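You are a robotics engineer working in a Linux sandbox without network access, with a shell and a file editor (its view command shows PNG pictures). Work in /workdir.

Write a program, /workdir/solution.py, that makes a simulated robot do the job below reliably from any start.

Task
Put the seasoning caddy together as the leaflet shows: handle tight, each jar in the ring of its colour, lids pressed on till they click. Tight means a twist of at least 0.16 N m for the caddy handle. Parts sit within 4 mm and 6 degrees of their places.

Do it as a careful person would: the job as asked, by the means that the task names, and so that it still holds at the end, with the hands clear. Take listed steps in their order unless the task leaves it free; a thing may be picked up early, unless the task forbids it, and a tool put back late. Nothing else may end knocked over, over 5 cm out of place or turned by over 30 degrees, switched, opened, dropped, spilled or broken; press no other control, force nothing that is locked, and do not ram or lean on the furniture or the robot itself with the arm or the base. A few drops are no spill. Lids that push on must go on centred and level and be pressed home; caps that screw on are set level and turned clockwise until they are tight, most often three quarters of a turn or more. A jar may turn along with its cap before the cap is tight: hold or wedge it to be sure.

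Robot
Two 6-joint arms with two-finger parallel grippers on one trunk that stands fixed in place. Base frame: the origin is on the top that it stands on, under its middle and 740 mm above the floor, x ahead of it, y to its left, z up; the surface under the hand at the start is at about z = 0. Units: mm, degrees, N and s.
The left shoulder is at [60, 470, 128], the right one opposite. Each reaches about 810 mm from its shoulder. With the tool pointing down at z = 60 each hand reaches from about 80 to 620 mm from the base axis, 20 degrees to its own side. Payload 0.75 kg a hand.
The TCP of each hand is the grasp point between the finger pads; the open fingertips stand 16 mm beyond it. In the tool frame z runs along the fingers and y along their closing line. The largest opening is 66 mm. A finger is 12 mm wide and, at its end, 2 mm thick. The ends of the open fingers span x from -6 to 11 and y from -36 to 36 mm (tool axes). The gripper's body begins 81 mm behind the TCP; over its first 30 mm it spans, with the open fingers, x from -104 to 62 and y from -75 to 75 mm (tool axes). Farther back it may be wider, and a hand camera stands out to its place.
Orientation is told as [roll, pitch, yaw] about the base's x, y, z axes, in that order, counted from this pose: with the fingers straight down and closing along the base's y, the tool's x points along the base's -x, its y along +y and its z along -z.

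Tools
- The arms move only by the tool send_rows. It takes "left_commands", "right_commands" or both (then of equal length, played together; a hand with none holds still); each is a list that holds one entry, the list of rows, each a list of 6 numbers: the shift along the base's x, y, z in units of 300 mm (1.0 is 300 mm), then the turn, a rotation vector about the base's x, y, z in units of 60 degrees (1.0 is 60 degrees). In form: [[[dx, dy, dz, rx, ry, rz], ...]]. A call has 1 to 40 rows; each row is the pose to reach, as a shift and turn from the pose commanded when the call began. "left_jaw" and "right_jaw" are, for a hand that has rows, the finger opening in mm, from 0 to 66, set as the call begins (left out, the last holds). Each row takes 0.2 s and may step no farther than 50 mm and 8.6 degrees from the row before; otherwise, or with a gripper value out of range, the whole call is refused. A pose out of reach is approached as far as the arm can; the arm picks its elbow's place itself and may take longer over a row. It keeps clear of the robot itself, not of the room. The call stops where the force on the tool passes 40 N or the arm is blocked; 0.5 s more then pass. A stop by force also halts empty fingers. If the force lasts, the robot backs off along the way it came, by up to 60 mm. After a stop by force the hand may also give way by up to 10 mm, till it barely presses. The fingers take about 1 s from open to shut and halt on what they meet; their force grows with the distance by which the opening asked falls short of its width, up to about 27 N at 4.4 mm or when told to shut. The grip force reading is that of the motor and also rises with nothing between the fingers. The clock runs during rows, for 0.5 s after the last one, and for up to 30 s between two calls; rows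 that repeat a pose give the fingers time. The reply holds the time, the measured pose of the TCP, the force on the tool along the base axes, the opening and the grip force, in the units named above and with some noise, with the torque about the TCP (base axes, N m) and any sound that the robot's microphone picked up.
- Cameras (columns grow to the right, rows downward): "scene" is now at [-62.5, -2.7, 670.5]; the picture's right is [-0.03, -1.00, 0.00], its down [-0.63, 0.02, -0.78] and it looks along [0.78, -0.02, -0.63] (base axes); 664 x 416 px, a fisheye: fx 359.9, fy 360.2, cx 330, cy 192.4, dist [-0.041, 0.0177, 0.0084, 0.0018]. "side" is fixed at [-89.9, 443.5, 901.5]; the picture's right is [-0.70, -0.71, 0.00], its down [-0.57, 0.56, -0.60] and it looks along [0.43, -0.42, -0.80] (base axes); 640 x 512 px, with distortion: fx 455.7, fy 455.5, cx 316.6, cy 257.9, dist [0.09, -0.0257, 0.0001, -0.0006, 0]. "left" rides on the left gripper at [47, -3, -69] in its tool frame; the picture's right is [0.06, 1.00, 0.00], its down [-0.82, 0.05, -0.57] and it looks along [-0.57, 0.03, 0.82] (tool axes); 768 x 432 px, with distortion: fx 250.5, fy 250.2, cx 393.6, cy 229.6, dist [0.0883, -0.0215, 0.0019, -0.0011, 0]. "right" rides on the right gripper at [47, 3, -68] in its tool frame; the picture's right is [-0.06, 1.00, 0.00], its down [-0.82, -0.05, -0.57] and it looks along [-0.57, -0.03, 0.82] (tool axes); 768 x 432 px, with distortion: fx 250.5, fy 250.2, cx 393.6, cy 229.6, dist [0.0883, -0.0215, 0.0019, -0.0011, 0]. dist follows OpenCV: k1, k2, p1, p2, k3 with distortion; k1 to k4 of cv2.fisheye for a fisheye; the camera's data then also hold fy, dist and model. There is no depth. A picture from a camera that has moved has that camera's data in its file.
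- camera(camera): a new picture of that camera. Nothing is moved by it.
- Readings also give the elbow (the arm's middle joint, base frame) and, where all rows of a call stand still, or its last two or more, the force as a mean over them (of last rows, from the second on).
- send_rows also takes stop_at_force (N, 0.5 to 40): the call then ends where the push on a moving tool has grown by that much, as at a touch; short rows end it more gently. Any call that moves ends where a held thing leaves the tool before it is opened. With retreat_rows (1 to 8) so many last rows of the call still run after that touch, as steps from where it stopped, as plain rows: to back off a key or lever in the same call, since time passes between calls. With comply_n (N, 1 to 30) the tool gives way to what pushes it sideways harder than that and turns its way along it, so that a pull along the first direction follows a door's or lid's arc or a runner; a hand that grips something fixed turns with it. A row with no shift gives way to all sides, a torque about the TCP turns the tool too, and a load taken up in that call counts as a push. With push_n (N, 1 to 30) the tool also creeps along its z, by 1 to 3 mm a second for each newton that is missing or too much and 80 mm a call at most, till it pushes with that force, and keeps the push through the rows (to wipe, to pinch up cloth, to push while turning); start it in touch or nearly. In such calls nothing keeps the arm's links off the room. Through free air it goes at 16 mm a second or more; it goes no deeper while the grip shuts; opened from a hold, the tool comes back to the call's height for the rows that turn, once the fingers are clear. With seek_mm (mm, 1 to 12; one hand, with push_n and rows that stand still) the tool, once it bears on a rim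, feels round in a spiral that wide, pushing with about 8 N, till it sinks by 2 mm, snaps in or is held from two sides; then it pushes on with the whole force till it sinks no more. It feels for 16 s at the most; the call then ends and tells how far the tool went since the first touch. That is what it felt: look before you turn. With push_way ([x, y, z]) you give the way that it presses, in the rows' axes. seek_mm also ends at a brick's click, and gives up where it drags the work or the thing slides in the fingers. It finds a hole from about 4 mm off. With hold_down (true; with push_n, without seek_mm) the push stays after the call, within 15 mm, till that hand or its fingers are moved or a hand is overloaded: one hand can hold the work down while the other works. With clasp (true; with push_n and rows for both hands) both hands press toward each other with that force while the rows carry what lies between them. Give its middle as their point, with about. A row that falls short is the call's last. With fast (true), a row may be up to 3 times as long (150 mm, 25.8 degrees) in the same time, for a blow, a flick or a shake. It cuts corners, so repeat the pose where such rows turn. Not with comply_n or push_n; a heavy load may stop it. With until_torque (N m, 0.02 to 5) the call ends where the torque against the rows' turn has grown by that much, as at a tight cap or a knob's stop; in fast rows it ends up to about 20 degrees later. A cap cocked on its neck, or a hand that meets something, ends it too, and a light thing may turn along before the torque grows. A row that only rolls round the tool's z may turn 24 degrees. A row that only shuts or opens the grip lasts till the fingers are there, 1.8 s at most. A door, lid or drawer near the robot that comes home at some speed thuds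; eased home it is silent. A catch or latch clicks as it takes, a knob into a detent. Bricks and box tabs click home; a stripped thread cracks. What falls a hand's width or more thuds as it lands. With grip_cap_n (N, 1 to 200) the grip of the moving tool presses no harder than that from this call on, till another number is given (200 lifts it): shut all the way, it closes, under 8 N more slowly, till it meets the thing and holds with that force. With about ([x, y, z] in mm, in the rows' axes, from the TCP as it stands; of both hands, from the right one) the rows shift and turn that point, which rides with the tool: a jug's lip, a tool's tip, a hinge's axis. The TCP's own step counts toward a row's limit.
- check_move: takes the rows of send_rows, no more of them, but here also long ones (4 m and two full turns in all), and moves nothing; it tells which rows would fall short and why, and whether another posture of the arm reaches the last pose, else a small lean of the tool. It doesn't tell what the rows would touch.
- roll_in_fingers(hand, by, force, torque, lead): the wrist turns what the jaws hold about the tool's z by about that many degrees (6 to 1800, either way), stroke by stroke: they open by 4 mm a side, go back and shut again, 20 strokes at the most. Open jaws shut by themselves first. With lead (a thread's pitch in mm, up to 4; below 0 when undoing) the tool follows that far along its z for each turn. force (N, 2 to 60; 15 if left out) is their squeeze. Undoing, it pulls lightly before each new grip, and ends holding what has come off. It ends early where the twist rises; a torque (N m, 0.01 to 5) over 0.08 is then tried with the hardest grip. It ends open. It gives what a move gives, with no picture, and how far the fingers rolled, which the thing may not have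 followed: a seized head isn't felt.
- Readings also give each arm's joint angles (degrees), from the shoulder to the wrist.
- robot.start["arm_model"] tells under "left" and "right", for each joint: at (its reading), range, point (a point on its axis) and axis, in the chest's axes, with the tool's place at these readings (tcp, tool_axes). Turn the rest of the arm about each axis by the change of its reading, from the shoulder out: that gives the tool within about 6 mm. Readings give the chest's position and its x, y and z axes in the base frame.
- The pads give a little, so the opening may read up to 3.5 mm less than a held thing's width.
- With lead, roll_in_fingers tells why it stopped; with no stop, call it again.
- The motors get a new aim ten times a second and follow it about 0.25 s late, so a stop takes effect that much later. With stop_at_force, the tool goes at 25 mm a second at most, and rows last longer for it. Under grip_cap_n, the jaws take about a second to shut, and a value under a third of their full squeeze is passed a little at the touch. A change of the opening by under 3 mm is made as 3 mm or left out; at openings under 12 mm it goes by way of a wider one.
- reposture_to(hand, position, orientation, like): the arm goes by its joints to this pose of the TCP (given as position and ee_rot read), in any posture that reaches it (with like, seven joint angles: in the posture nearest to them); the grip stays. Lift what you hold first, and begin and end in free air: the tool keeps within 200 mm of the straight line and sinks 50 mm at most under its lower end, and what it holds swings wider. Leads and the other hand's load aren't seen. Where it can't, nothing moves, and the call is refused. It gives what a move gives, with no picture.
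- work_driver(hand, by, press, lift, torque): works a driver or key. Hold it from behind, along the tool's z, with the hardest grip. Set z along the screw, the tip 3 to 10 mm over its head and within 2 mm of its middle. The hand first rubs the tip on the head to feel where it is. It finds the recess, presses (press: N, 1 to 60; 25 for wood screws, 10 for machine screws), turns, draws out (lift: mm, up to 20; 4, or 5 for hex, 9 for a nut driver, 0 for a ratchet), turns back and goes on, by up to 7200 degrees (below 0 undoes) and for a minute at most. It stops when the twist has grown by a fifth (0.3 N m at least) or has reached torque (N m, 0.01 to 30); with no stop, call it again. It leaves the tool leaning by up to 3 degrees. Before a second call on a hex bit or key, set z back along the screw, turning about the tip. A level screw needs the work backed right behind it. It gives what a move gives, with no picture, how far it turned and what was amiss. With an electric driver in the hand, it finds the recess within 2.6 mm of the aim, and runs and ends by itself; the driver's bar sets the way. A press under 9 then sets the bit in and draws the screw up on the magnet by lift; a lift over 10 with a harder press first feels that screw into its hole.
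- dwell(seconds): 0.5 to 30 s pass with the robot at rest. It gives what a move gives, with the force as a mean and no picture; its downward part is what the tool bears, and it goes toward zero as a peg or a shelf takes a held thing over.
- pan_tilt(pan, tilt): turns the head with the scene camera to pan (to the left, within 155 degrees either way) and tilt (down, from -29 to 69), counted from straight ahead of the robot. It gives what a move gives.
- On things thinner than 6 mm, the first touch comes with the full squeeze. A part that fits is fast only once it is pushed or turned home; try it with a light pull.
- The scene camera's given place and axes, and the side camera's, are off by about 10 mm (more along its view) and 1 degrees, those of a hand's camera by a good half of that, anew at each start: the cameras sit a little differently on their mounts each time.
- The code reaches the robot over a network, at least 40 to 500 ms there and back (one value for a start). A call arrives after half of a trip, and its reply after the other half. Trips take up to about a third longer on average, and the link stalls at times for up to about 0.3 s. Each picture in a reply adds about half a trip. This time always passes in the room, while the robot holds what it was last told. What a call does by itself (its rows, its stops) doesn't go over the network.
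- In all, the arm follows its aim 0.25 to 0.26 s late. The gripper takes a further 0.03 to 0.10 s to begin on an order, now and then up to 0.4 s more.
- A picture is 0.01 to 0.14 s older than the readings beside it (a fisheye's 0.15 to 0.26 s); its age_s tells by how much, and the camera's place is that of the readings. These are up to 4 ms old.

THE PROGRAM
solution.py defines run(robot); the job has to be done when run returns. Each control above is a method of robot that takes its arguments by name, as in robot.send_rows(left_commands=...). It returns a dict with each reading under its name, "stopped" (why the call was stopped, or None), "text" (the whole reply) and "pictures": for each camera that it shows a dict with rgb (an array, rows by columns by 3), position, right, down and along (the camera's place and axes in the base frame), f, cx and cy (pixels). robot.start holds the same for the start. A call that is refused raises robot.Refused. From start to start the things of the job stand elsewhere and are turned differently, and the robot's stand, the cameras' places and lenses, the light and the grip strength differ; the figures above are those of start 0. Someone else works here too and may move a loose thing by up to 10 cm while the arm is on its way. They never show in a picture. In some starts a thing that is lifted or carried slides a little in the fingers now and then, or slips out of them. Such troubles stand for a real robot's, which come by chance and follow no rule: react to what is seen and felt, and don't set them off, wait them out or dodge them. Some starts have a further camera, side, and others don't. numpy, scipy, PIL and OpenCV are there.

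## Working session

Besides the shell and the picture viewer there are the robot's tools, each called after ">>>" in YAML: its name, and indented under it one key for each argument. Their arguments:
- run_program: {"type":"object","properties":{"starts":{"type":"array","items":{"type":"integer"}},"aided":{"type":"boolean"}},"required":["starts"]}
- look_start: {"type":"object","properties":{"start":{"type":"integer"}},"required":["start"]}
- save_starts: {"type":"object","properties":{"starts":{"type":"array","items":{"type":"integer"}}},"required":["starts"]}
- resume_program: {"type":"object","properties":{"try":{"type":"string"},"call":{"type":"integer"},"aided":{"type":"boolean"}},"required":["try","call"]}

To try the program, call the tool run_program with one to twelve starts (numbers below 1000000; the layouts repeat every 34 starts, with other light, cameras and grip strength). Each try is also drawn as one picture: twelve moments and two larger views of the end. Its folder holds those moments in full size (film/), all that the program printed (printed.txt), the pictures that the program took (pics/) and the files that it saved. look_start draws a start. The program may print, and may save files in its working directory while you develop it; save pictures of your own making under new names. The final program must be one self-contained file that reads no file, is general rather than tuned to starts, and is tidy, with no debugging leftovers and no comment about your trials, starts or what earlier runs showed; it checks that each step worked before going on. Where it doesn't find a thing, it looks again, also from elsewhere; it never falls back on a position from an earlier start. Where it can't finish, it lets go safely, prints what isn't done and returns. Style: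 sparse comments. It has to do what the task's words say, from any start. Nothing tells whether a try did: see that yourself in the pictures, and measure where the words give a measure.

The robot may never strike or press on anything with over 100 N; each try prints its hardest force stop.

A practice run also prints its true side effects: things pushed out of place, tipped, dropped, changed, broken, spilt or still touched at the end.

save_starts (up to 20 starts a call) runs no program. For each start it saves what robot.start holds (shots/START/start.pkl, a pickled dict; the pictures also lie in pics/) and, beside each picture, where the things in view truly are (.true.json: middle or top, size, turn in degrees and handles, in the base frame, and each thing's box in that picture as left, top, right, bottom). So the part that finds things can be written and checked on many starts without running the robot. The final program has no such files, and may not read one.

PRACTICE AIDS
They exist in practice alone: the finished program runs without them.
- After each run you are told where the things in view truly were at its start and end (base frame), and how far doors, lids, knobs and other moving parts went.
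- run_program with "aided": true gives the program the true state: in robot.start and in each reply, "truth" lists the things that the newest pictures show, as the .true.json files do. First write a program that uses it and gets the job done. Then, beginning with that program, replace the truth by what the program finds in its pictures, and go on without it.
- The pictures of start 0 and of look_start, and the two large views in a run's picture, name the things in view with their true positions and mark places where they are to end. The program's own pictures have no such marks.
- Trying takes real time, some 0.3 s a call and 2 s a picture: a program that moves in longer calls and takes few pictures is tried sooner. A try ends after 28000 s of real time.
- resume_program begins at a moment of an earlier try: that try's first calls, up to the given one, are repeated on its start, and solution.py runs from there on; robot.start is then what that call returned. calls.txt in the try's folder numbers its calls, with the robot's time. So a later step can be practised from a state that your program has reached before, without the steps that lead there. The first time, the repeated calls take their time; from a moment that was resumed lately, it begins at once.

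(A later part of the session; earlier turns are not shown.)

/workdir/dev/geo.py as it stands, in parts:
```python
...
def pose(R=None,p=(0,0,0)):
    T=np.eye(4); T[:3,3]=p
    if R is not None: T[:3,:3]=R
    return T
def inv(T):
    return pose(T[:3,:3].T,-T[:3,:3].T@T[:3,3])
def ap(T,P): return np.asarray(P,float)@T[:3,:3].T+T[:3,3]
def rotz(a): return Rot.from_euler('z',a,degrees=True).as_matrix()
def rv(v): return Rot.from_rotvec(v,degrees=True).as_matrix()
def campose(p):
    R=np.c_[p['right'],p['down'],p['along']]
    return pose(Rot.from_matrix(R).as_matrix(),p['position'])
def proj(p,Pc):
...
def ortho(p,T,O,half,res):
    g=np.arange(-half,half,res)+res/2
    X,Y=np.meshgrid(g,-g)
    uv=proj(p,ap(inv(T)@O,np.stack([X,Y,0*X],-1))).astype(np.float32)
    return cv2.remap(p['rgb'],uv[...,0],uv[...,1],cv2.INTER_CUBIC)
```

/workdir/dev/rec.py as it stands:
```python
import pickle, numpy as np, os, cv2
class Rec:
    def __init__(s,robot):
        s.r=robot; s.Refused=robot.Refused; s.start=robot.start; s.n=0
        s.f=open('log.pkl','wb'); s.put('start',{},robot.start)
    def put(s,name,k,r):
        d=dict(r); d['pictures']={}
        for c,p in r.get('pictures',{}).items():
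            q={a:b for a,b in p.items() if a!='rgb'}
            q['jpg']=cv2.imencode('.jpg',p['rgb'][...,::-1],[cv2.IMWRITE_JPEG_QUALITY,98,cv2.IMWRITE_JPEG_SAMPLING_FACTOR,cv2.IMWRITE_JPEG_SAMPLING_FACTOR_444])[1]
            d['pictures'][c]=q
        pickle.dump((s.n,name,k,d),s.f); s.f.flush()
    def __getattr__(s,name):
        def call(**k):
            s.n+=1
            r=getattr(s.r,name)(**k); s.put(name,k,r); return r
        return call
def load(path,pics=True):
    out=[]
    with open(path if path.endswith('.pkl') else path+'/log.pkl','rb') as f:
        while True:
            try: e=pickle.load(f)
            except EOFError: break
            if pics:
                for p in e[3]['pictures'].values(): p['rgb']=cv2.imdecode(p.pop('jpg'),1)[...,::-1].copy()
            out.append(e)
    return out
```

View /workdir/view/a.png

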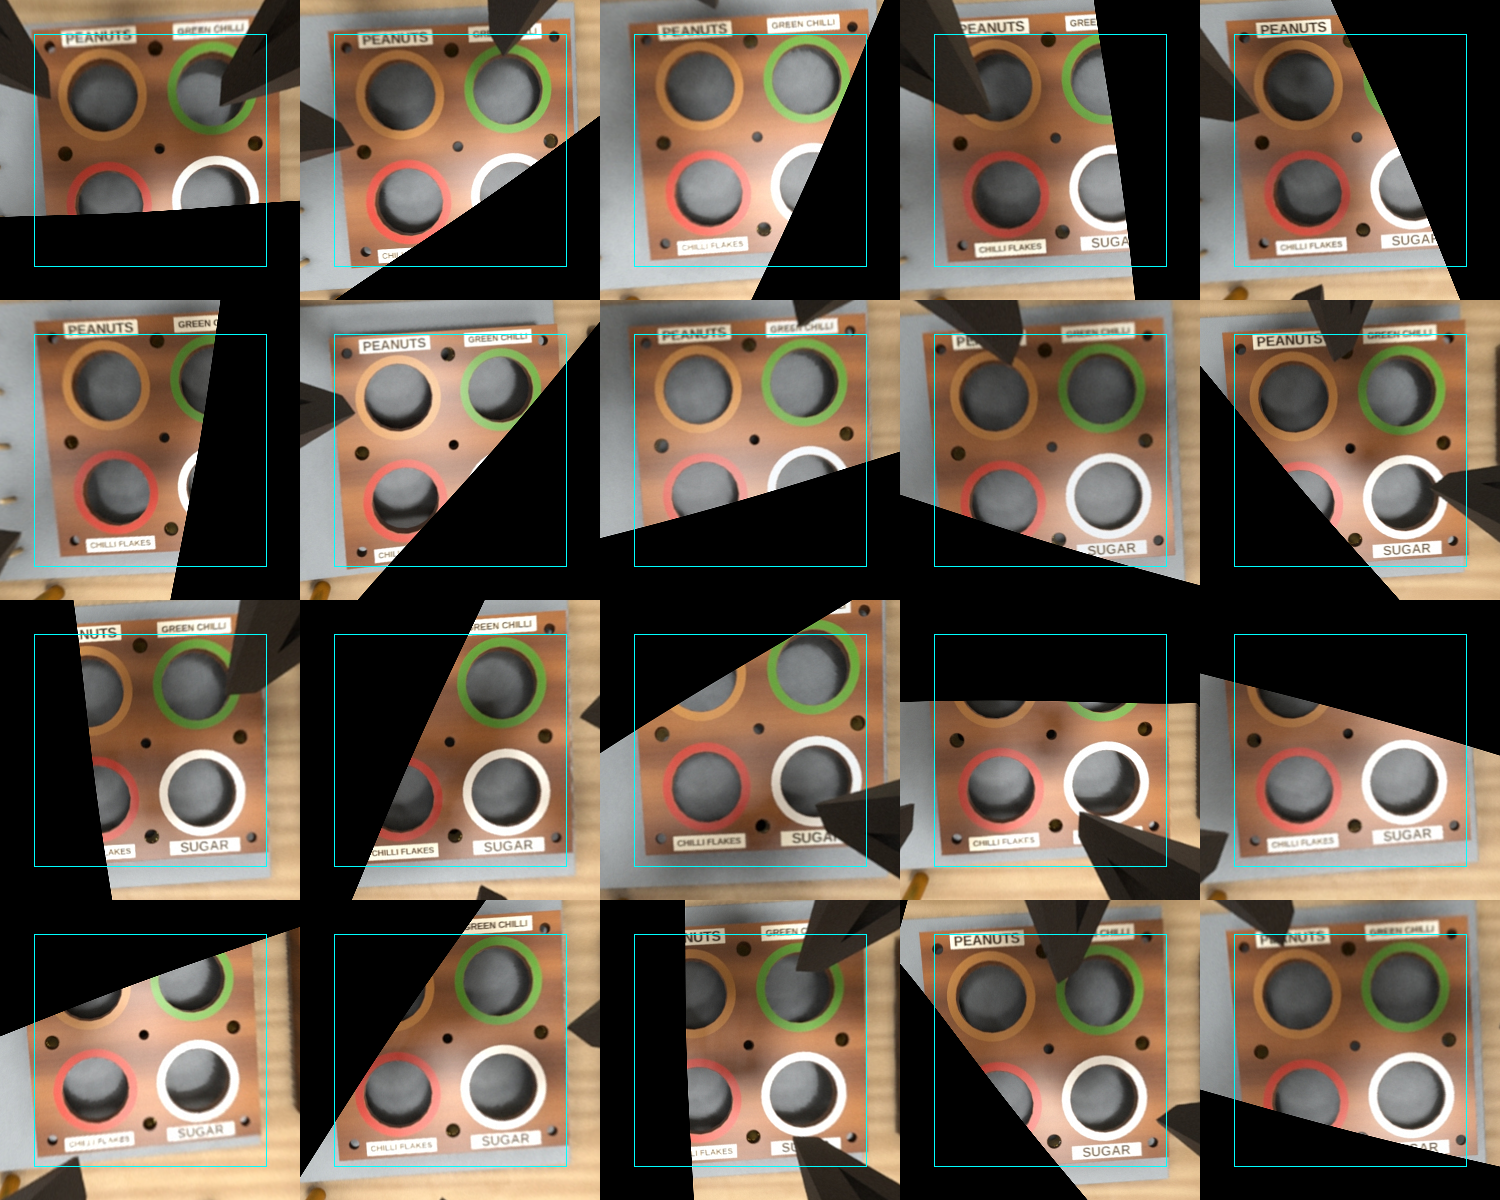

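```bash
cd /workdir; cat >> dev/geo.py <<'E'
def circle(c,r,n,z=0):
    a=(np.arange(n)+.5)*2*np.pi/n
    P=np.c_[c[0]+r*np.cos(a),c[1]+r*np.sin(a),np.full(n,z)]
    return P,np.c_[-np.sin(a),np.cos(a),0*a]
def line(a,b,n):
    a=np.array(a,float);b=np.array(b,float); t=(np.arange(n)+.5)/n
    return a+t[:,None]*(b-a),np.tile((b-a)/np.linalg.norm(b-a),(n,1))
def cat(L): return np.vstack([l[0] for l in L]),np.vstack([l[1] for l in L])
def feat(p):
    if 'feat' not in p:
        f=cv2.GaussianBlur(p['rgb'].astype(np.float32),(0,0),0.7)
        p['feat']=f
    return p['feat']
def samp(img,uv):
    return cv2.remap(img,uv[...,0].astype(np.float32),uv[...,1].astype(np.float32),cv2.INTER_LINEAR,borderMode=cv2.BORDER_REPLICATE)
def fingermask(p):
    if 'fm' not in p:
        g=cv2.GaussianBlur(p['rgb'].max(2),(0,0),1.5)
        m=(g<75).astype(np.uint8)
        m=cv2.morphologyEx(m,cv2.MORPH_OPEN,np.ones((5,5),np.uint8))
        n,l=cv2.connectedComponents(m); keep=set(l[-1])|set(l[280:,0])|set(l[280:,-1]); keep.discard(0)
        p['fm']=cv2.dilate(np.isin(l,list(keep)).astype(np.uint8),np.ones((9,9),np.uint8))
    return p['fm']
def edges(p,M,P,Tn,L,sig=None):
    uv=proj(p,ap(M,P)); t=proj(p,ap(M,P+.2*Tn))-uv; t/=np.linalg.norm(t,axis=1)[:,None]+1e-9
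    n=np.c_[t[:,1],-t[:,0]]; h,w=p['rgb'].shape[:2]
    ok=(uv[:,0]>3)&(uv[:,0]<w-4)&(uv[:,1]>3)&(uv[:,1]<h-4)
    ok&=fingermask(p)[np.clip(uv[:,1].astype(int),0,h-1),np.clip(uv[:,0].astype(int),0,w-1)]==0
    s=np.arange(-L-1,L+1.01,.5)
    G=uv[:,None]+s[None,:,None]*n[:,None]; f=feat(p)
    pr=sum(samp(f,G+k*t[:,None]) for k in(-1.2,0,1.2))/3
    d=np.linalg.norm(pr[:,2:]-pr[:,:-2],axis=2); s=s[1:-1]
    pk=(d[:,1:-1]>=d[:,:-2])&(d[:,1:-1]>d[:,2:])
    sc=np.where(pk,np.sqrt(d[:,1:-1])*np.exp(-.5*(s[1:-1]/(sig or L*.7))**2),0); j=sc.argmax(1)+1; i=np.arange(len(P))
    a,b,c=d[i,j-1],d[i,j],d[i,j+1]
    off=s[j]+.5*np.clip(.5*(a-c)/(a-2*b+c-1e-9),-1,1)
    ok&=(b>4)&(sc.max(1)>0)
    return uv+off[:,None]*n,n,ok,off,b
def fit(p,M,P,Tn,Ls=(10,7,5,3,2,2)):
    for L in Ls:
        q,n,ok,off,b=edges(p,M,P,Tn,L)
        for it in range(4):
            r0=((proj(p,ap(M,P))-q)*n).sum(1)
            J=np.stack([((proj(p,ap(M@pose(rv(e[3:]),e[:3]),P))-q)*n).sum(1)-r0 for e in np.eye(6)*.01],1)/.01
            w=ok/(1+(r0/(L*.25))**2)**2
            H=J.T@(J*w[:,None])+np.eye(6)*1e-3
            x=-np.linalg.solve(H,J.T@(w*r0)); M=M@pose(rv(x[3:]),x[:3])
    return M,r0,ok,np.linalg.inv(H)
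def coarse(p,M,P,Tn):
    f=cv2.GaussianBlur(feat(p),(0,0),1.5); gx=cv2.Sobel(f,-1,1,0)/8; gy=cv2.Sobel(f,-1,0,1)/8
    gx[fingermask(p)>0]=0; gy[fingermask(p)>0]=0
    best=(-1,None); g=np.arange(-18,18.1,1.5); D=np.stack(list(np.meshgrid(g,g))+[np.zeros((len(g),len(g)))],-1).reshape(-1,1,3)
    for a in np.arange(-6,6.1,2):
      for dz in(-6,0,6):
        Mi=M@pose(rotz(a),(0,0,dz))
        uv=proj(p,ap(Mi,P+D)); u0=proj(p,ap(Mi,P)); t=proj(p,ap(Mi,P+.2*Tn))-u0; t/=np.linalg.norm(t,axis=1)[:,None]
        v=np.linalg.norm(samp(gx,uv)*t[None,:,1,None]-samp(gy,uv)*t[None,:,0,None],axis=2)
        s=np.minimum(v,12).mean(1); k=s.argmax()
        if s[k]>best[0]: best=(s[k],Mi@pose(None,D[k,0]))
    return best[1]
E
cat > dev/t1.py <<'E'
import sys,pickle; sys.path.insert(0,'dev')
from geo import *; from rec import load
A=42.;RO=34.5;RI=27.5
S=[(1,1),(-1,1),(-1,-1),(1,-1)]
P,Tn=cat([circle(np.array(s)*A,RO,48) for s in S]+[circle(np.array(s)*80,4.2,8) for s in S]+[circle(c,5.5,10) for c in((75,0),(-75,0),(0,75),(0,-75))]+[circle((0,0),4.2,8)]+[line((*np.array(S[i])*93,0),(*np.array(S[i-1])*93,0),20) for i in range(4)])
out={}
for s,c in((2,(325,110,36)),(9,(325,210,36))):
    L=load(f'runs/006_start{s}'); O=pose(rotz(-90),c); acc=0;cnt=0; out[s]=[]
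    for e in L:
        if e[1]=='send_rows': rd=e[3]
        if e[1]!='camera': continue
        p=e[3]['pictures']['left']; M0=inv(campose(p))@O
        M=coarse(p,M0,P,Tn); M,r,ok,C=fit(p,M,P,Tn,(6,4,3,2,2))
        out[s].append((rd,campose(p),O@inv(M),C))
        im=ortho(p,O@inv(M),O,100,.2).astype(float)
        q=dict(p); q['rgb']=(1-fingermask(p))*np.uint8(255); w=(ortho(q,O@inv(M),O,100,.2)>250)[...,None]
        acc=acc+im*w;cnt=cnt+w
        D=O@inv(M)@inv(campose(p))
        if e[0]%8==0: print(s,ok.sum(),np.median(abs(r[ok])).round(2),np.sqrt(np.diag(C)).round(2),Rot.from_matrix(D[:3,:3]).as_rotvec(degrees=True).round(1),((O@inv(M))[:3,3]-p['position']).round(1))
    cv2.imwrite(f'view/plate{s}.png',(acc/np.maximum(cnt,1))[...,::-1].astype(np.uint8))
pickle.dump(out,open('dev/kin.pkl','wb'))
E
time python3 dev/t1.py
```

```text
2 231 0.33 [0.1  0.11 0.15 0.17 0.12 0.07] [-1.6  0.5  2.8] [ 2.6 -2.1 -5.9]
2 192 0.27 [0.18 0.18 0.71 0.26 0.48 0.12] [-1.5 -0.2  2.2] [-2.4  4.  -5.6]
2 217 0.52 [0.11 0.13 0.15 0.15 0.18 0.07] [-1.3  0.7  3.3] [ 3.1 -2.3 -5.6]
2 235 0.46 [0.15 0.12 0.34 0.35 0.33 0.1 ] [-1.3  0.5  2.3] [ 1.5  0.1 -9.4]
2 194 0.4 [0.13 0.16 0.32 0.16 0.27 0.09] [-1.4  0.9  2.5] [-1.9 -2.8 -8.5]
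2 203 0.34 [0.17 0.2  0.32 0.22 0.29 0.1 ] [-1.1  1.3  2.5] [-3.  -2.7 -7.7]
2 201 0.35 [0.14 0.09 0.26 0.27 0.22 0.1 ] [-0.5  0.2  2.5] [-4.   0.2 -8.8]
2 174 0.3 [0.11 0.14 0.38 0.35 0.39 0.09] [0.8 0.9 2.3] [-0.8 -4.8 -9.2]
2 164 0.38 [0.14 0.15 0.5  0.26 0.61 0.1 ] [0.4 1.  2.1] [-2.2 -5.6 -8.3]
2 258 0.37 [0.15 0.13 0.29 0.32 0.34 0.1 ] [-1.7  1.1  2.4] [ 1.6 -0.8 -6.5]
9 231 0.31 [0.13 0.11 0.15 0.17 0.17 0.07] [-0.3  2.5 -3.5] [ 2.6 11.9 -1.8]
9 178 0.26 [0.17 0.19 0.81 0.28 0.55 0.12] [-1.1  3.8 -3.8] [-2.5 10.6 -0.5]
9 246 0.45 [0.1  0.12 0.14 0.19 0.17 0.07] [-2.4  0.8 -3.6] [ 3.   7.4 -1.8]
9 273 0.32 [0.12 0.12 0.26 0.27 0.23 0.1 ] [-2.6  4.1 -4.3] [ 9.4 11.9  2. ]
9 203 0.31 [0.11 0.13 0.29 0.17 0.24 0.09] [-0.8  3.1 -3.7] [ 8.7  1.6 -2.1]
9 204 0.35 [0.18 0.17 0.24 0.22 0.27 0.08] [-0.4  2.  -3.9] [ 1.8 -2.4 -2.7]
9 196 0.36 [0.18 0.13 0.29 0.29 0.27 0.12] [-0.1  2.8 -3.6] [-4.1  3.6 -4.3]
9 205 0.32 [0.14 0.12 0.32 0.39 0.26 0.09] [ 1.5  3.8 -2.6] [ 3.4  3.  -5.1]
9 174 0.37 [0.14 0.15 0.5  0.29 0.58 0.09] [-1.4  3.9 -4.1] [ 9.6  2.1 -1.2]
9 284 0.36 [0.15 0.14 0.28 0.31 0.3  0.1 ] [-2.5  2.9 -4.6] [10.7 10.2  0.1]
real	0m48.049s
user	0m49.696s
sys	0m3.741s
```

View /workdir/view/plate9.png

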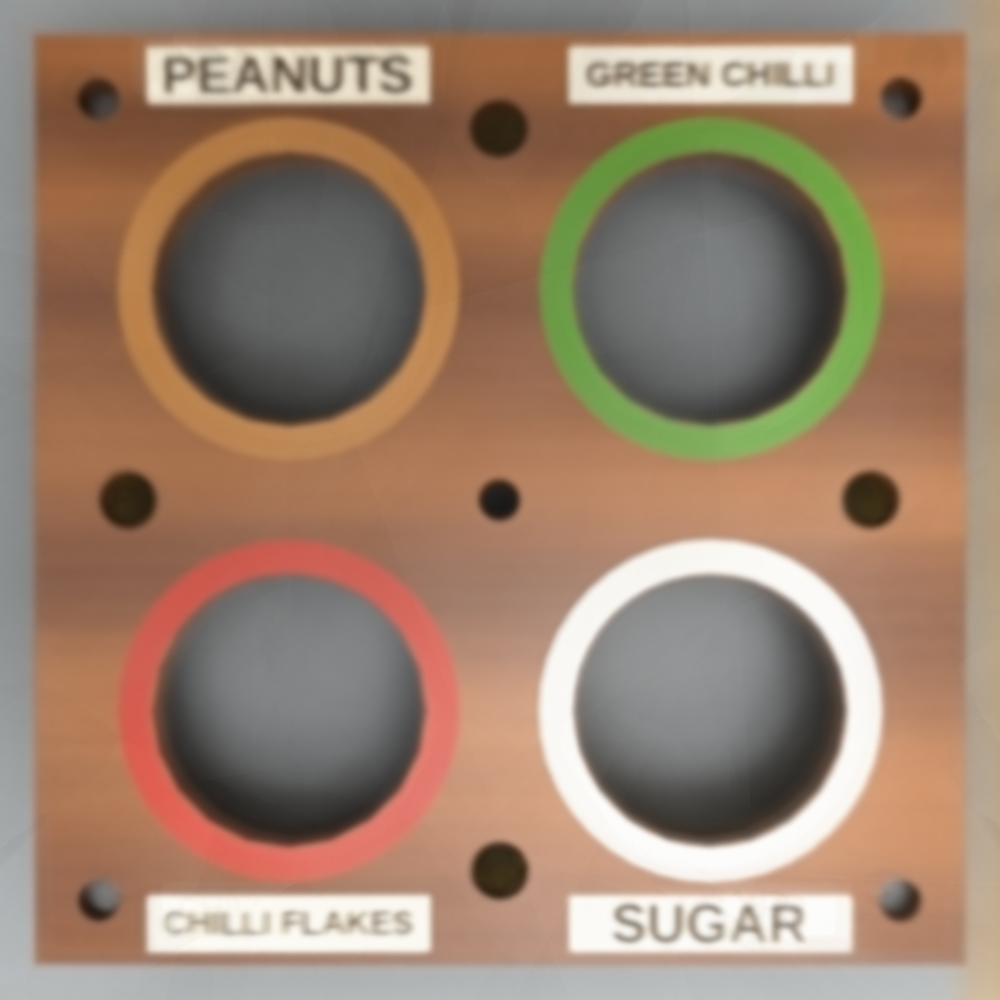

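```bash
cd /workdir
sed -i 's/A=42.;RO=34.5;RI=27.5/A=42.;RO=34.;RI=27./; s/,4\.2,8)/,4.,8)/g; s/circle(c,5.5,10) for c in((75,0),(-75,0),(0,75),(0,-75))/circle(c,5.5,10) for c in((74,0),(-74,0),(0,74),(0,-74))/; s/if e\[0\]%8==0/if e[0]%32==0/' dev/t1.py; python3 dev/t1.py
cat > dev/t2.py <<'E'
import sys,pickle; sys.path.insert(0,'dev')
from geo import *; from rec import load
from scipy.optimize import least_squares
np.set_printoptions(suppress=True,linewidth=200,precision=2)
out=pickle.load(open('dev/kin.pkl','rb'))
R0=np.diag([-1.,1,-1])
def tcp(r,h): return pose(Rot.from_euler('xyz',r[h+'_ee_rot'],degrees=True).as_matrix()@R0,r[h+'_position'])
def vec(T): return np.r_[T[:3,3],Rot.from_matrix(T[:3,:3]).as_rotvec(degrees=True)]
def mat(x): return pose(rv(x[3:]),x[:3])
def fk(m,q):
    T=np.eye(4); ax=[]
    for i in (0,1,3,4,5,6):
        a=np.array(m['axis'][i]);pt=np.array(m['point'][i])+[0,0,128]
        ax.append((T[:3,:3]@a,ap(T,pt)))
        R=rv(a/np.linalg.norm(a)*(q[i]-m['at'][i])); T=T@pose(R,pt-R@pt)
    return T@pose(Rot.from_matrix(np.array(m['tool_axes']).T).as_matrix(),np.array(m['tcp'])+[0,0,128]),ax
if __name__=='__main__':
  for s in out:
    m=load(f'runs/006_start{s}',False)[0][3]['arm_model']['left']
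    for rd,Cr,Ct,cov in out[s][::3]:
        T=tcp(rd,'left'); X=inv(T)@Cr; Tt=Ct@inv(X); F,_=fk(m,rd['left_joint angles'])
        print(np.array(rd['left_joint angles']).round(),(F[:3,3]-T[:3,3]).round(1),vec(F@inv(T))[3:].round(1),'|',(Tt[:3,3]-T[:3,3]).round(1),vec(Tt@inv(T))[3:].round(1))
    print(X)
E
python3 dev/t2.py
```

```text
2 238 0.09 [0.09 0.09 0.24 0.27 0.23 0.07] [-1.3 -0.1  2.3] [-1.4  0.  -9.8]
2 204 0.13 [0.08 0.09 0.19 0.26 0.21 0.06] [-1.2  0.6  2.3] [ -1.7   1.6 -10.6]
9 269 0.15 [0.1  0.1  0.25 0.24 0.2  0.08] [-2.4  3.8 -4.2] [ 8.1 11.3  1. ]
9 204 0.15 [0.09 0.09 0.29 0.37 0.21 0.07] [ 1.9  3.8 -2.7] [ 3.3  1.5 -6.4]
[ 58.  16.   0.  91. -13.  71.  62.] [-0.   0.1  0. ] [ 0.1 -0.  -0.1] | [ 0.2 -1.3 -8.2] [-2.2  0.4  2.4]
[ 55.  14.   0.  92.  -6.  72. 104.] [-0.5 -0.4  0.4] [-0.1  0.   0. ] | [-0.8 -1.  -8.4] [-1.9 -0.   2.6]
[ 58.  15.   0.  87.  -0.  81. 152.] [ 0.2 -0.1 -0.2] [-0.  0.  0.] | [-3.1 -1.1 -8.3] [-1.1 -0.1  2.6]
[ 60.  41.   0.  39. -13. 116. 149.] [-0.3 -0.4  0.4] [-0.1 -0.  -0.1] | [-1.9  2.3 -9. ] [-1.2 -0.6  1.7]
[33. 27.  0. 74. 22. 84. 75.] [0.1 0.4 0.5] [-0. -0. -0.] | [-1.3 -3.4 -6.5] [-1.1  0.1  2.9]
[ 48.  52.   0.  19.   7. 125.  51.] [-0.4 -0.3  0.3] [-0.1 -0.  -0.1] | [ -1.7  -0.6 -10. ] [-1.3 -0.1  2.3]
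[53. 24.  0. 79.  1. 79. -1.] [0.1 0.  0.2] [ 0.  0. -0.] | [-1.3 -3.2 -8.2] [-1.8  0.7  2.7]
[ 55.   6.   0. 102.   5.  58. -49.] [0.2 0.1 0.1] [ 0.   0.1 -0. ] | [-1.  -5.4 -6.2] [-1.6  1.4  2.6]
[ 72.  11.   0.  88. -18.  89. -78.] [-0.3 -0.  -0.4] [ 0.1 -0.  -0.1] | [ -2.9  -0.7 -10.4] [-1.3  0.6  2.3]
[  60.   23.    0.   74.    0.   85. -140.] [-0.2 -0.6  0.5] [-0.1 -0.1 -0.1] | [-3.9 -1.9 -8.5] [-0.7  0.5  2.5]
[  44.   18.    0.   76.   15.   87. -121.] [-0.1 -0.4  0.4] [0. 0. 0.] | [-3.9 -4.4 -6.3] [-0.7  0.8  2.5]
[ 65.  16.   0.  90. -10.  71. -43.] [ 0.1 -0.1  0.1] [ 0.  -0.  -0.1] | [-2.  -3.2 -8.6] [-1.7  1.1  2.6]
[56. 23.  0. 78.  0. 80.  0.] [-0.1 -0.   0.1] [0.1 0.  0. ] | [-1.4 -3.4 -8.1] [-1.8  0.8  2.6]
[ 44.  36.   0.  42.  15. 107.  48.] [-0.2  0.1 -0.3] [0.1 0.1 0. ] | [-2.  -3.  -7.4] [-1.4  0.4  2.4]
[[  0.06  -0.82  -0.57  48.39]
 [  1.     0.05   0.03  -2.71]
 [  0.    -0.57   0.82 -68.29]
 [  0.     0.     0.     1.  ]]
[ 50.   1.   0. 110. -12.  64.  54.] [-0.3  0.5 -0.3] [0.1 0.  0. ] | [ 5.9  6.2 -3.9] [ 0.8  3.3 -2.8]
[ 46.  -1.   0. 111.  -5.  66.  94.] [-0.1  0.1  0.3] [ 0.1 -0.1 -0.1] | [ 3.3  8.  -3.9] [ 0.1  3.1 -3.2]
[ 50.  -2.   0. 106.  -2.  76. 145.] [-0.3  0.2 -0. ] [ 0.  -0.   0.1] | [-1.5  8.9 -2.6] [-0.2  3.1 -3.5]
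[ 54.  18.   0.  76. -14. 100. 146.] [ 0.   0.2 -0.2] [0. 0. 0.] | [-0.9 11.5 -1.2] [ 0.1  4.6 -3.1]
[22. 17.  0. 89. 21. 82. 63.] [0.1 0.1 0.1] [ 0.1 -0.1 -0. ] | [ 2.3  3.  -1.1] [-3.2  1.2 -3.9]
[ 40.  42.   0.  40.   7. 122.  37.] [-0.1 -0.1  0.4] [-0.1 -0.   0. ] | [ 3.5  6.8 -0.5] [-2.4  3.8 -4.2]
[44.  9.  0. 99.  1. 73. -9.] [ 0.2  0.2 -0.1] [ 0.  -0.1  0.1] | [ 2.7  0.2 -2.7] [-0.6  3.2 -3.4]
[ 44.  -8.   0. 117.   9.  59. -62.] [ 0.7  0.1 -0. ] [ 0.  -0.1  0.1] | [-0.3 -2.5 -2.1] [-0.4  1.8 -3.6]
[ 67.  -6.   0. 108. -19.  85. -81.] [ 0.   0.1 -0.1] [ 0.1  0.1 -0.1] | [-16.5   8.1 -12. ] [ 1.2 -1.7 -2.9]
[  54.    6.    0.   98.   -1.   78. -146.] [-0.3 -0.  -0.4] [ 0.  -0.1 -0. ] | [-5.1  6.2 -2.1] [ 0.   3.1 -3.6]
[  34.    6.    0.   93.   15.   86. -131.] [ 0.1  0.4 -0. ] [ 0.1 -0.   0. ] | [-5.9  0.6  1.4] [-2.2  1.9 -4.2]
[ 58.  -0.   0. 110. -10.  66. -48.] [ 0.3 -0.4  0.5] [-0.1 -0.   0.1] | [ 0.   2.1 -4.4] [ 0.9  2.9 -2.9]
[48.  8.  0. 99.  2. 74. -8.] [-0.4 -0.2  0. ] [-0.  0. -0.] | [ 2.7  0.2 -2.4] [-0.5  3.  -3.5]
[36. 19.  0. 71. 15. 98. 38.] [-0.2  0.3 -0.3] [ 0.   0.  -0.1] | [ 3.4  3.5 -1.3] [-2.1  2.3 -4.6]
[[  0.06  -0.82  -0.57  47.93]
 [  1.     0.05   0.03  -2.19]
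 [  0.    -0.57   0.82 -68.  ]
 [  0.     0.     0.     1.  ]]
```

```bash
cd /workdir; cat > dev/t3.py <<'E'
import sys,pickle; sys.path.insert(0,'dev')
from t2 import *
def torq(m,q):
    T,ax=fk(m,q)
    g=np.array([0,0,-1.])
    pts=[((ax[1][1]+ax[2][1])/2,0.8,1),(ax[3][1],0.7,2),(ap(T,[10,0,-120]),0.9,5)]
    return np.array([sum(w*np.cross(p-ax[j][1],g)@ax[j][0] for p,w,l in pts if l>=j) for j in range(6)])/100
for s in out:
    m=load(f'runs/006_start{s}',False)[0][3]['arm_model']['left']
    D=out[s]; X=np.mean([inv(tcp(d[0],'left'))@d[1] for d in D],0); X[:3,:3]=Rot.from_matrix(X[:3,:3]).as_matrix()
    Q=[np.array(d[0]['left_joint angles']) for d in D]; TQ=[torq(m,q) for q in Q]
    dq=[np.sign(Q[i]-Q[max(i-1,0)])[[0,1,3,4,5,6]] for i in range(len(Q))]
    W=[]
    O=pose(rotz(-90),(325,110 if s==2 else 210,36))
    for d in D: W.append(np.linalg.cholesky(np.linalg.inv(d[3]*.5**2+np.diag([.1,.1,.1,.03,.03,.03])**2)).T)
    for name,use in (('off',[0]),('off+X',[0,1]),('off+X+base',[0,1,2]),('+sag',[0,1,2,3]),('+gain',[0,1,2,3,4]),('+play',[0,1,2,3,5]),('+sign',[0,1,2,3,6]),('all',[0,1,2,3,4,5,6])):
        def res(x,raw=False):
            z=np.zeros((7,6)); z[use]=x.reshape(-1,6); R=[]
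            for d,q,tq,w,sg in zip(D,Q,TQ,W,dq):
                e=z[0]+z[3]*tq+z[4]*(q[[0,1,3,4,5,6]]-np.mean(Q,0)[[0,1,3,4,5,6]])/60+z[5]*sg+z[6]*np.tanh(tq*10)
                q2=q.copy(); q2[[0,1,3,4,5,6]]+=e
                C=mat(z[2])@fk(m,q2)[0]@inv(fk(m,q)[0])@d[1]@mat(z[1])
                r=vec(inv(inv(d[2])@O)@inv(C)@O)
                R.append(r if raw else w@r)
            return np.array(R) if raw else np.r_[np.ravel(R),x/5]
        f=least_squares(res,np.zeros(6*len(use)),loss='soft_l1',max_nfev=12)
        r=res(f.x,True)
        print(s,name,round(f.cost),1.48*np.median(abs(r),0))
        if name in('off+X','+sag','all'): print(f.x.reshape(-1,6))
E
time python3 dev/t3.py
```

```text
2 off 1557 [2.04 1.57 0.61 0.5  0.77 0.08]
2 off+X 1039 [0.83 0.6  0.28 0.64 0.95 0.06]
[[-0.09  0.63  0.44  1.16 -1.15  1.16]
 [-0.05 -0.28  1.08 -0.32  0.22 -1.22]]
2 off+X+base 333 [0.39 0.44 0.16 0.09 0.09 0.04]
2 +sag 1267 [1.1  1.19 1.29 0.93 0.49 0.05]
[[ 0.01  0.17 -0.07  1.04 -0.49  1.01]
 [-0.1   0.04  0.17 -0.32  0.04 -1.11]
 [-0.07 -0.11 -0.08 -0.44  0.23  0.46]
 [ 0.    0.15 -0.16 -0.07  0.04  0.  ]]
2 +gain 1180 [1.04 1.22 1.09 0.86 0.5  0.17]
2 +play 1384 [1.1  1.13 1.12 0.92 0.29 0.32]
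2 +sign 1045 [0.75 0.53 0.78 0.67 0.19 0.58]
2 all 3241 [1.07 1.36 1.2  0.68 1.74 2.48]
[[ 0.28  0.06 -0.04  0.65 -0.19  0.44]
 [-0.09  0.03  0.06 -0.19 -0.14 -0.55]
 [-0.06 -0.06 -0.03 -0.16  0.09  0.18]
 [-0.    0.16 -0.15  0.    0.01  0.  ]
 [ 0.   -0.06  0.06  0.02  0.01  0.03]
 [-0.11 -0.09 -0.02  0.01 -0.04  0.01]
 [ 0.    0.06 -0.04  0.03  0.07  0.01]]
9 off 2210 [3.41 3.03 0.69 0.24 0.22 0.09]
9 off+X 1185 [1.08 1.34 0.59 0.79 0.58 0.12]
[[-1.36  0.73 -0.48  2.13  1.79 -3.14]
 [ 1.    0.98  1.85 -0.65 -1.04  2.05]]
9 off+X+base 1163 [1.   1.06 0.72 0.98 1.06 0.11]
9 +sag 1492 [0.82 0.99 0.62 1.01 1.15 0.73]
[[-1.04 -0.47  0.04  1.81  1.98 -2.16]
 [ 0.42  0.69  0.57 -0.98 -0.76  1.67]
 [ 0.24  0.35  0.19 -0.36  0.64 -0.55]
 [ 0.    0.04 -0.01 -0.19 -0.52  0.02]]
9 +gain 1326 [0.67 0.66 0.96 1.13 1.27 0.4 ]
9 +play 3757 [2.4  2.77 2.22 3.17 1.4  0.86]
9 +sign 589 [0.48 0.63 0.4  0.38 0.44 0.08]
9 all 3624 [2.46 2.44 2.18 2.94 1.15 0.36]
[[ 0.37 -0.05  0.09  0.24  0.29 -1.28]
 [ 0.14  0.25  0.18 -0.89 -0.34  1.18]
 [ 0.06  0.1   0.02 -0.27  0.32 -0.74]
 [ 0.   -0.16  0.34  0.04 -0.01 -0.  ]
 [ 0.04  0.03 -0.06  0.03  0.13 -0.  ]
 [-0.11  0.14 -0.09 -0.06  0.23  0.06]
 [-0.   -0.05  0.09  0.21 -0.08 -0.  ]]
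real	1m18.369s
user	1m20.348s
sys	0m0.032s
```

```bash
cd /workdir; python3 - <<'E'
s=open('dev/t3.py').read()
s=s.replace("""        f=least_squares(res,np.zeros(6*len(use)),loss='soft_l1',max_nfev=12)
        r=res(f.x,True)
        print(s,name,round(f.cost),1.48*np.median(abs(r),0))
        if name in('off+X','+sag','all'): print(f.x.reshape(-1,6))""","""        x=np.zeros(6*len(use))
        for it in range(2):
            r0=res(x); J=np.stack([(res(x+e*.01)-r0)/.01 for e in np.eye(len(x))],1); dx=0*x
            for k in range(30):
                r=r0+J@dx; w=np.r_[np.repeat(1/(1+(r[:-len(x)].reshape(-1,6)**2).sum(1)/10),6),np.ones(len(x))]
                dx=-np.linalg.solve(J.T@(J*w[:,None]),J.T@(w*r0))
            x=x+dx
        r=res(x,True)
        print(s,name,np.median((res(x)[:-len(x)].reshape(-1,6)**2).sum(1)).round(1),1.48*np.median(abs(r),0))
        if name in('off+X+base','+sag','all'): print(x.reshape(-1,6))""")
open('dev/t3.py','w').write(s)
E
time python3 dev/t3.py
```

```text
2 off 585.7 [2.11 1.15 0.61 0.57 0.76 0.11]
2 off+X 18.1 [0.31 0.21 0.32 0.11 0.09 0.03]
2 off+X+base 3.7 [0.13 0.07 0.13 0.05 0.07 0.02]
[[-0.06  0.1  -0.05  1.25 -0.84  0.45]
 [-0.64 -3.83  7.38 -0.09  0.47 -1.55]
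 [ 0.05  0.64 -0.   -0.05 -0.12  0.31]]
2 +sag 3.3 [0.13 0.07 0.12 0.05 0.08 0.02]
[[-0.04 -0.1  -0.01  1.24 -0.83  0.92]
 [-0.26 -3.37  6.8  -0.11  0.2  -1.17]
 [ 0.06  0.76 -1.75  0.06 -0.03  0.33]
 [ 0.    0.   -0.   -0.23 -0.21  1.33]]
2 +gain 2.8 [0.14 0.07 0.13 0.05 0.08 0.03]
2 +play 3.7 [0.14 0.06 0.12 0.05 0.08 0.03]
2 +sign 3.3 [0.13 0.07 0.11 0.05 0.09 0.02]
2 all 3.4 [0.15 0.06 0.13 0.05 0.08 0.03]
[[-0.03 -0.09  0.14  1.24 -0.84  0.71]
 [-0.44 -3.39  6.84 -0.11  0.33 -1.35]
 [ 0.08  0.88 -1.19  0.02 -0.07  0.32]
 [ 0.    0.03 -0.09 -0.29  0.37  0.05]
 [-0.03 -0.18 -0.02 -0.06  0.02 -0.  ]
 [ 0.   -0.01 -0.01  0.   -0.   -0.  ]
 [ 0.   -0.09  0.14  0.   -0.06  0.15]]
9 off 1757.0 [3.48 2.95 0.93 0.24 0.55 0.26]
9 off+X 42.1 [0.44 0.47 0.5  0.24 0.25 0.07]
9 off+X+base 11.5 [0.22 0.21 0.19 0.13 0.16 0.06]
[[-1.24 -0.03 -0.52  2.15  2.4  -4.93]
 [ 0.15  1.55  6.16  0.08  0.15 -0.19]
 [ 0.56  2.4   0.23 -0.17  0.23 -0.6 ]]
9 +sag 11.2 [0.23 0.22 0.22 0.13 0.15 0.05]
[[-1.25  0.26 -0.49  2.16  2.36 -5.14]
 [ 0.02  2.07  5.5   0.06  0.26 -0.36]
 [ 0.55  2.36  0.2  -0.26  0.12 -0.6 ]
 [ 0.   -0.02 -0.02 -0.15 -0.31  2.99]]
9 +gain 10.4 [0.21 0.19 0.21 0.12 0.15 0.06]
9 +play 10.0 [0.16 0.17 0.22 0.14 0.13 0.06]
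9 +sign 10.7 [0.18 0.19 0.22 0.13 0.14 0.05]
9 all 9.9 [0.14 0.17 0.19 0.13 0.14 0.05]
[[-1.38  0.02  0.1   2.17  2.38 -3.76]
 [ 1.07  2.4   5.27  0.05 -0.55  0.79]
 [ 0.48  1.58 -0.15 -0.33  0.01 -0.72]
 [ 0.    0.   -0.14 -0.15 -0.43  0.03]
 [-0.06 -0.13 -0.16 -0.12 -0.05  0.01]
 [ 0.01 -0.01 -0.02 -0.02 -0.02 -0.02]
 [ 0.    0.02  0.1  -0.02  0.05  0.34]]
real	0m15.978s
user	0m16.053s
sys	0m0.072s
```

```bash
cd /workdir
cat > solution.py <<'E'
import sys,os; sys.path.insert(0,'/workdir/dev')
import numpy as np, cv2, pickle,time
from rec import Rec
from scipy.spatial.transform import Rotation as Rot
def run(robot):
    robot=Rec(robot)
    s=robot.start
    cmd={h:[np.array(s[h+'_position'],float),Rot.from_euler('xyz',s[h+'_ee_rot'],degrees=True)] for h in('left','right')}
    def go(h,p,R,extra=0,**k):
        p0,R0=cmd[h]
        d=np.array(p,float)-p0; rv=(R*R0.inv()).as_rotvec(degrees=True)
        n=int(max(np.linalg.norm(d)/35,np.linalg.norm(rv)/8))+1
        rows=[list(d*i/n/300)+list(rv*i/n/60) for i in range(1,n+1)]
        rows+=rows[-1:]*extra
        r=robot.send_rows(**{h+'_commands':[rows]},**k)
        cmd[h]=[np.array(p,float),R]
        return r
    rng=np.random.default_rng(0)
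    I=Rot.identity()
    for h,c in (('right',np.array([300,-100,170.])),('left',np.array([250,300,130.]))):
        go(h,c,I)
        for k in range(4): robot.dwell(seconds=[.5,1,2,8][k])
        for ax in range(3):
            p=c.copy()
            for st in [1]*12+[-1]*24+[1]*12:
                p=p+np.eye(3)[ax]*st; go(h,p,I)
        for k in range(60):
            sc=rng.choice([1,3,10])
            go(h,c+rng.normal(size=3)*sc,Rot.from_rotvec(rng.normal(size=3)*sc*.4,degrees=True))
            if k%5==0: robot.dwell(seconds=2)
        for j in (66,50,35,20,12,0,66):
            go(h,c,I,extra=6,**{h+'_jaw':j}); robot.camera(camera=h)
        go(h,[300,np.sign(c[1])*400,250],I)
E
```

```text
(no output)
```

>>> run_program:
  starts: [2]

```text
start 2: the program ran to its end; ended at 617 s after 472 calls; force stops 0; side effects: none; picture: runs/007_start2/film.png
truly, at the start (base frame, mm): caddy base middle [259.0, -134.0, 31.0], turned -92.0 degrees; brass spacer middle [229.0, 233.0, 23.0], turned 41.0 degrees; brass spacer middle [161.0, 20.0, 13.0], turned 18.0 degrees; brass spacer middle [212.0, -22.0, 8.0], turned -1.0 degrees; brass spacer middle [159.0, 315.0, 13.0], turned -58.0 degrees; jar holder plate middle [325.0, 110.0, 23.0], turned -90.0 degrees; chilli flake jar middle [500.0, -430.0, 33.0], turned 58.0 degrees; seasoning spoon middle [420.0, -310.0, 65.0], turned -90.0 degrees; sugar jar middle [358.0, -368.0, 43.0], turned 30.0 degrees; seasoning spoon middle [420.0, -380.0, 65.0], turned -90.0 degrees; peanut jar middle [340.0, -456.0, 43.0], turned -90.0 degrees; seasoning spoon middle [420.0, -450.0, 65.0], turned -90.0 degrees; green chilli jar middle [264.0, -633.0, 33.0], turned 106.0 degrees; seasoning spoon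 middle [420.0, -520.0, 65.0], turned -90.0 degrees; caddy handle middle [511.0, 241.0, 12.0], turned 45.0 degrees; jar lid middle [177.0, -285.0, 15.0], turned -121.0 degrees
truly, at the end (base frame, mm): caddy base middle [259.0, -134.0, 31.0], turned -92.0 degrees; brass spacer middle [229.0, 233.0, 23.0], turned 41.0 degrees; brass spacer middle [161.0, 20.0, 13.0], turned 18.0 degrees; brass spacer middle [212.0, -22.0, 8.0], turned -1.0 degrees; brass spacer middle [159.0, 315.0, 13.0], turned -58.0 degrees; jar holder plate middle [325.0, 110.0, 23.0], turned -90.0 degrees; chilli flake jar middle [500.0, -430.0, 33.0], turned 58.0 degrees; seasoning spoon middle [420.0, -310.0, 65.0], turned -90.0 degrees; sugar jar middle [358.0, -368.0, 43.0], turned 30.0 degrees; seasoning spoon middle [420.0, -380.0, 65.0], turned -90.0 degrees; peanut jar middle [340.0, -456.0, 43.0], turned -90.0 degrees; seasoning spoon middle [420.0, -450.0, 65.0], turned -90.0 degrees; green chilli jar middle [264.0, -633.0, 33.0], turned 106.0 degrees; seasoning spoon middle [420.0, -520.0, 65.0], turned -90.0 degrees; caddy handle middle [511.0, 241.0, 12.0], turned 45.0 degrees; jar lid middle [177.0, -285.0, 15.0], turned -121.0 degrees
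```

```bash
cd /workdir; python3 -c "import matplotlib" ; cat > dev/plot.py <<'E'
import numpy as np,cv2
COL=[(200,0,0),(0,0,220),(0,150,0),(0,140,255),(160,0,160),(120,120,0)]
def plot(panels,out,cols=2,w=900,h=220):
    rows=(len(panels)+cols-1)//cols; S=np.full((rows*h,cols*w,3),255,np.uint8)
    for k,(title,series) in enumerate(panels):
        im=S[k//cols*h:(k//cols+1)*h,k%cols*w:(k%cols+1)*w]; im2=im.copy()
        series=[(np.arange(len(s)),np.array(s)) if not isinstance(s,tuple) else s for s in series]
        x0=min(np.min(s[0]) for s in series);x1=max(np.max(s[0]) for s in series);y0=min(np.min(s[1]) for s in series);y1=max(np.max(s[1]) for s in series)+1e-9
        f=lambda x,y:np.c_[50+(np.array(x)-x0)/(x1-x0+1e-9)*(w-60),h-18-(np.array(y)-y0)/(y1-y0)*(h-36)].round().astype(np.int32)
        for y in np.linspace(y0,y1,5):
            p=f([x0,x1],[y,y]); cv2.line(im2,tuple(p[0].tolist()),tuple(p[1].tolist()),(220,220,220)); cv2.putText(im2,f'{y:.2f}',(0,int(p[0,1])+4),0,.4,(0,0,0))
        for x in np.linspace(x0,x1,6):
            p=f([x],[y0]); cv2.putText(im2,f'{x:.1f}',(int(p[0,0])-20,h-3),0,.4,(0,0,0))
        for s,c in zip(series,COL*3):
            P=f(s[0],s[1])
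            if len(s)<3: cv2.polylines(im2,[P],False,c,1,cv2.LINE_AA)
            for p in P: cv2.circle(im2,tuple(p.tolist()),1,c,-1)
        cv2.putText(im2,title,(60,12),0,.45,(0,0,0)); im[:]=im2
    cv2.imwrite(out,S)
E
cat > dev/t4.py <<'E'
import sys,pickle; sys.path.insert(0,'dev')
from t2 import *
from plot import plot
IDX=[0,1,3,4,5,6]
def jac(m,q):
    T,ax=fk(m,q); return T,np.array([np.r_[np.cross(a,T[:3,3]-p)*np.pi/180,a] for a,p in ax]).T
def ik(m,T,q):
    q=np.array(q,float)
    for i in range(6):
        F,J=jac(m,q); q[IDX]+=np.linalg.solve(J,np.r_[T[:3,3]-F[:3,3],vec(T@inv(F))[3:]])
    return q
def series(run,h):
    L=load(run,False); s=L[0][3]; m=s['arm_model'][h]; C=tcp(s,h); rows=[]
    for n,name,k,r in L[1:]:
        if h+'_commands' in k:
            x=np.array(k[h+'_commands'][0][-1]); C=pose(rv(x[3:]*60)@C[:3,:3],C[:3,3]+x[:3]*300)
        elif name!='dwell' or not rows or not active: 
            active=False; continue
        active=True
        q=np.array(r[h+'_joint angles']); _,J=jac(m,q); J=J.copy(); J[:3]*=180/np.pi/1000
        rows.append((ik(m,C,q)[IDX],ik(m,tcp(r,h),q)[IDX],q[IDX],J.T@np.r_[r[h+'_contact_force'],r[h+'_wrist_torque']]))
    return np.array(rows)
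if __name__=='__main__':
    A=series('runs/007_start2','right')[:-1]
    print((A[:,1]-A[:,2]).std(0))
    P=[]
    for j in range(6): P+=[(f'j{j} cmd, act',[A[:,0,j],A[:,1,j]]),(f'j{j} torque vs gap',[(A[:,0,j]-A[:,1,j],A[:,3,j],0)])]
    plot(P,'view/a.png')
E
python3 dev/t4.py
```

```text
[0.03 0.04 0.05 0.03 0.04 0.05]Traceback (most recent call last):
  File "<string>", line 1, in <module>
    import matplotlib
ModuleNotFoundError: No module named 'matplotlib'
```

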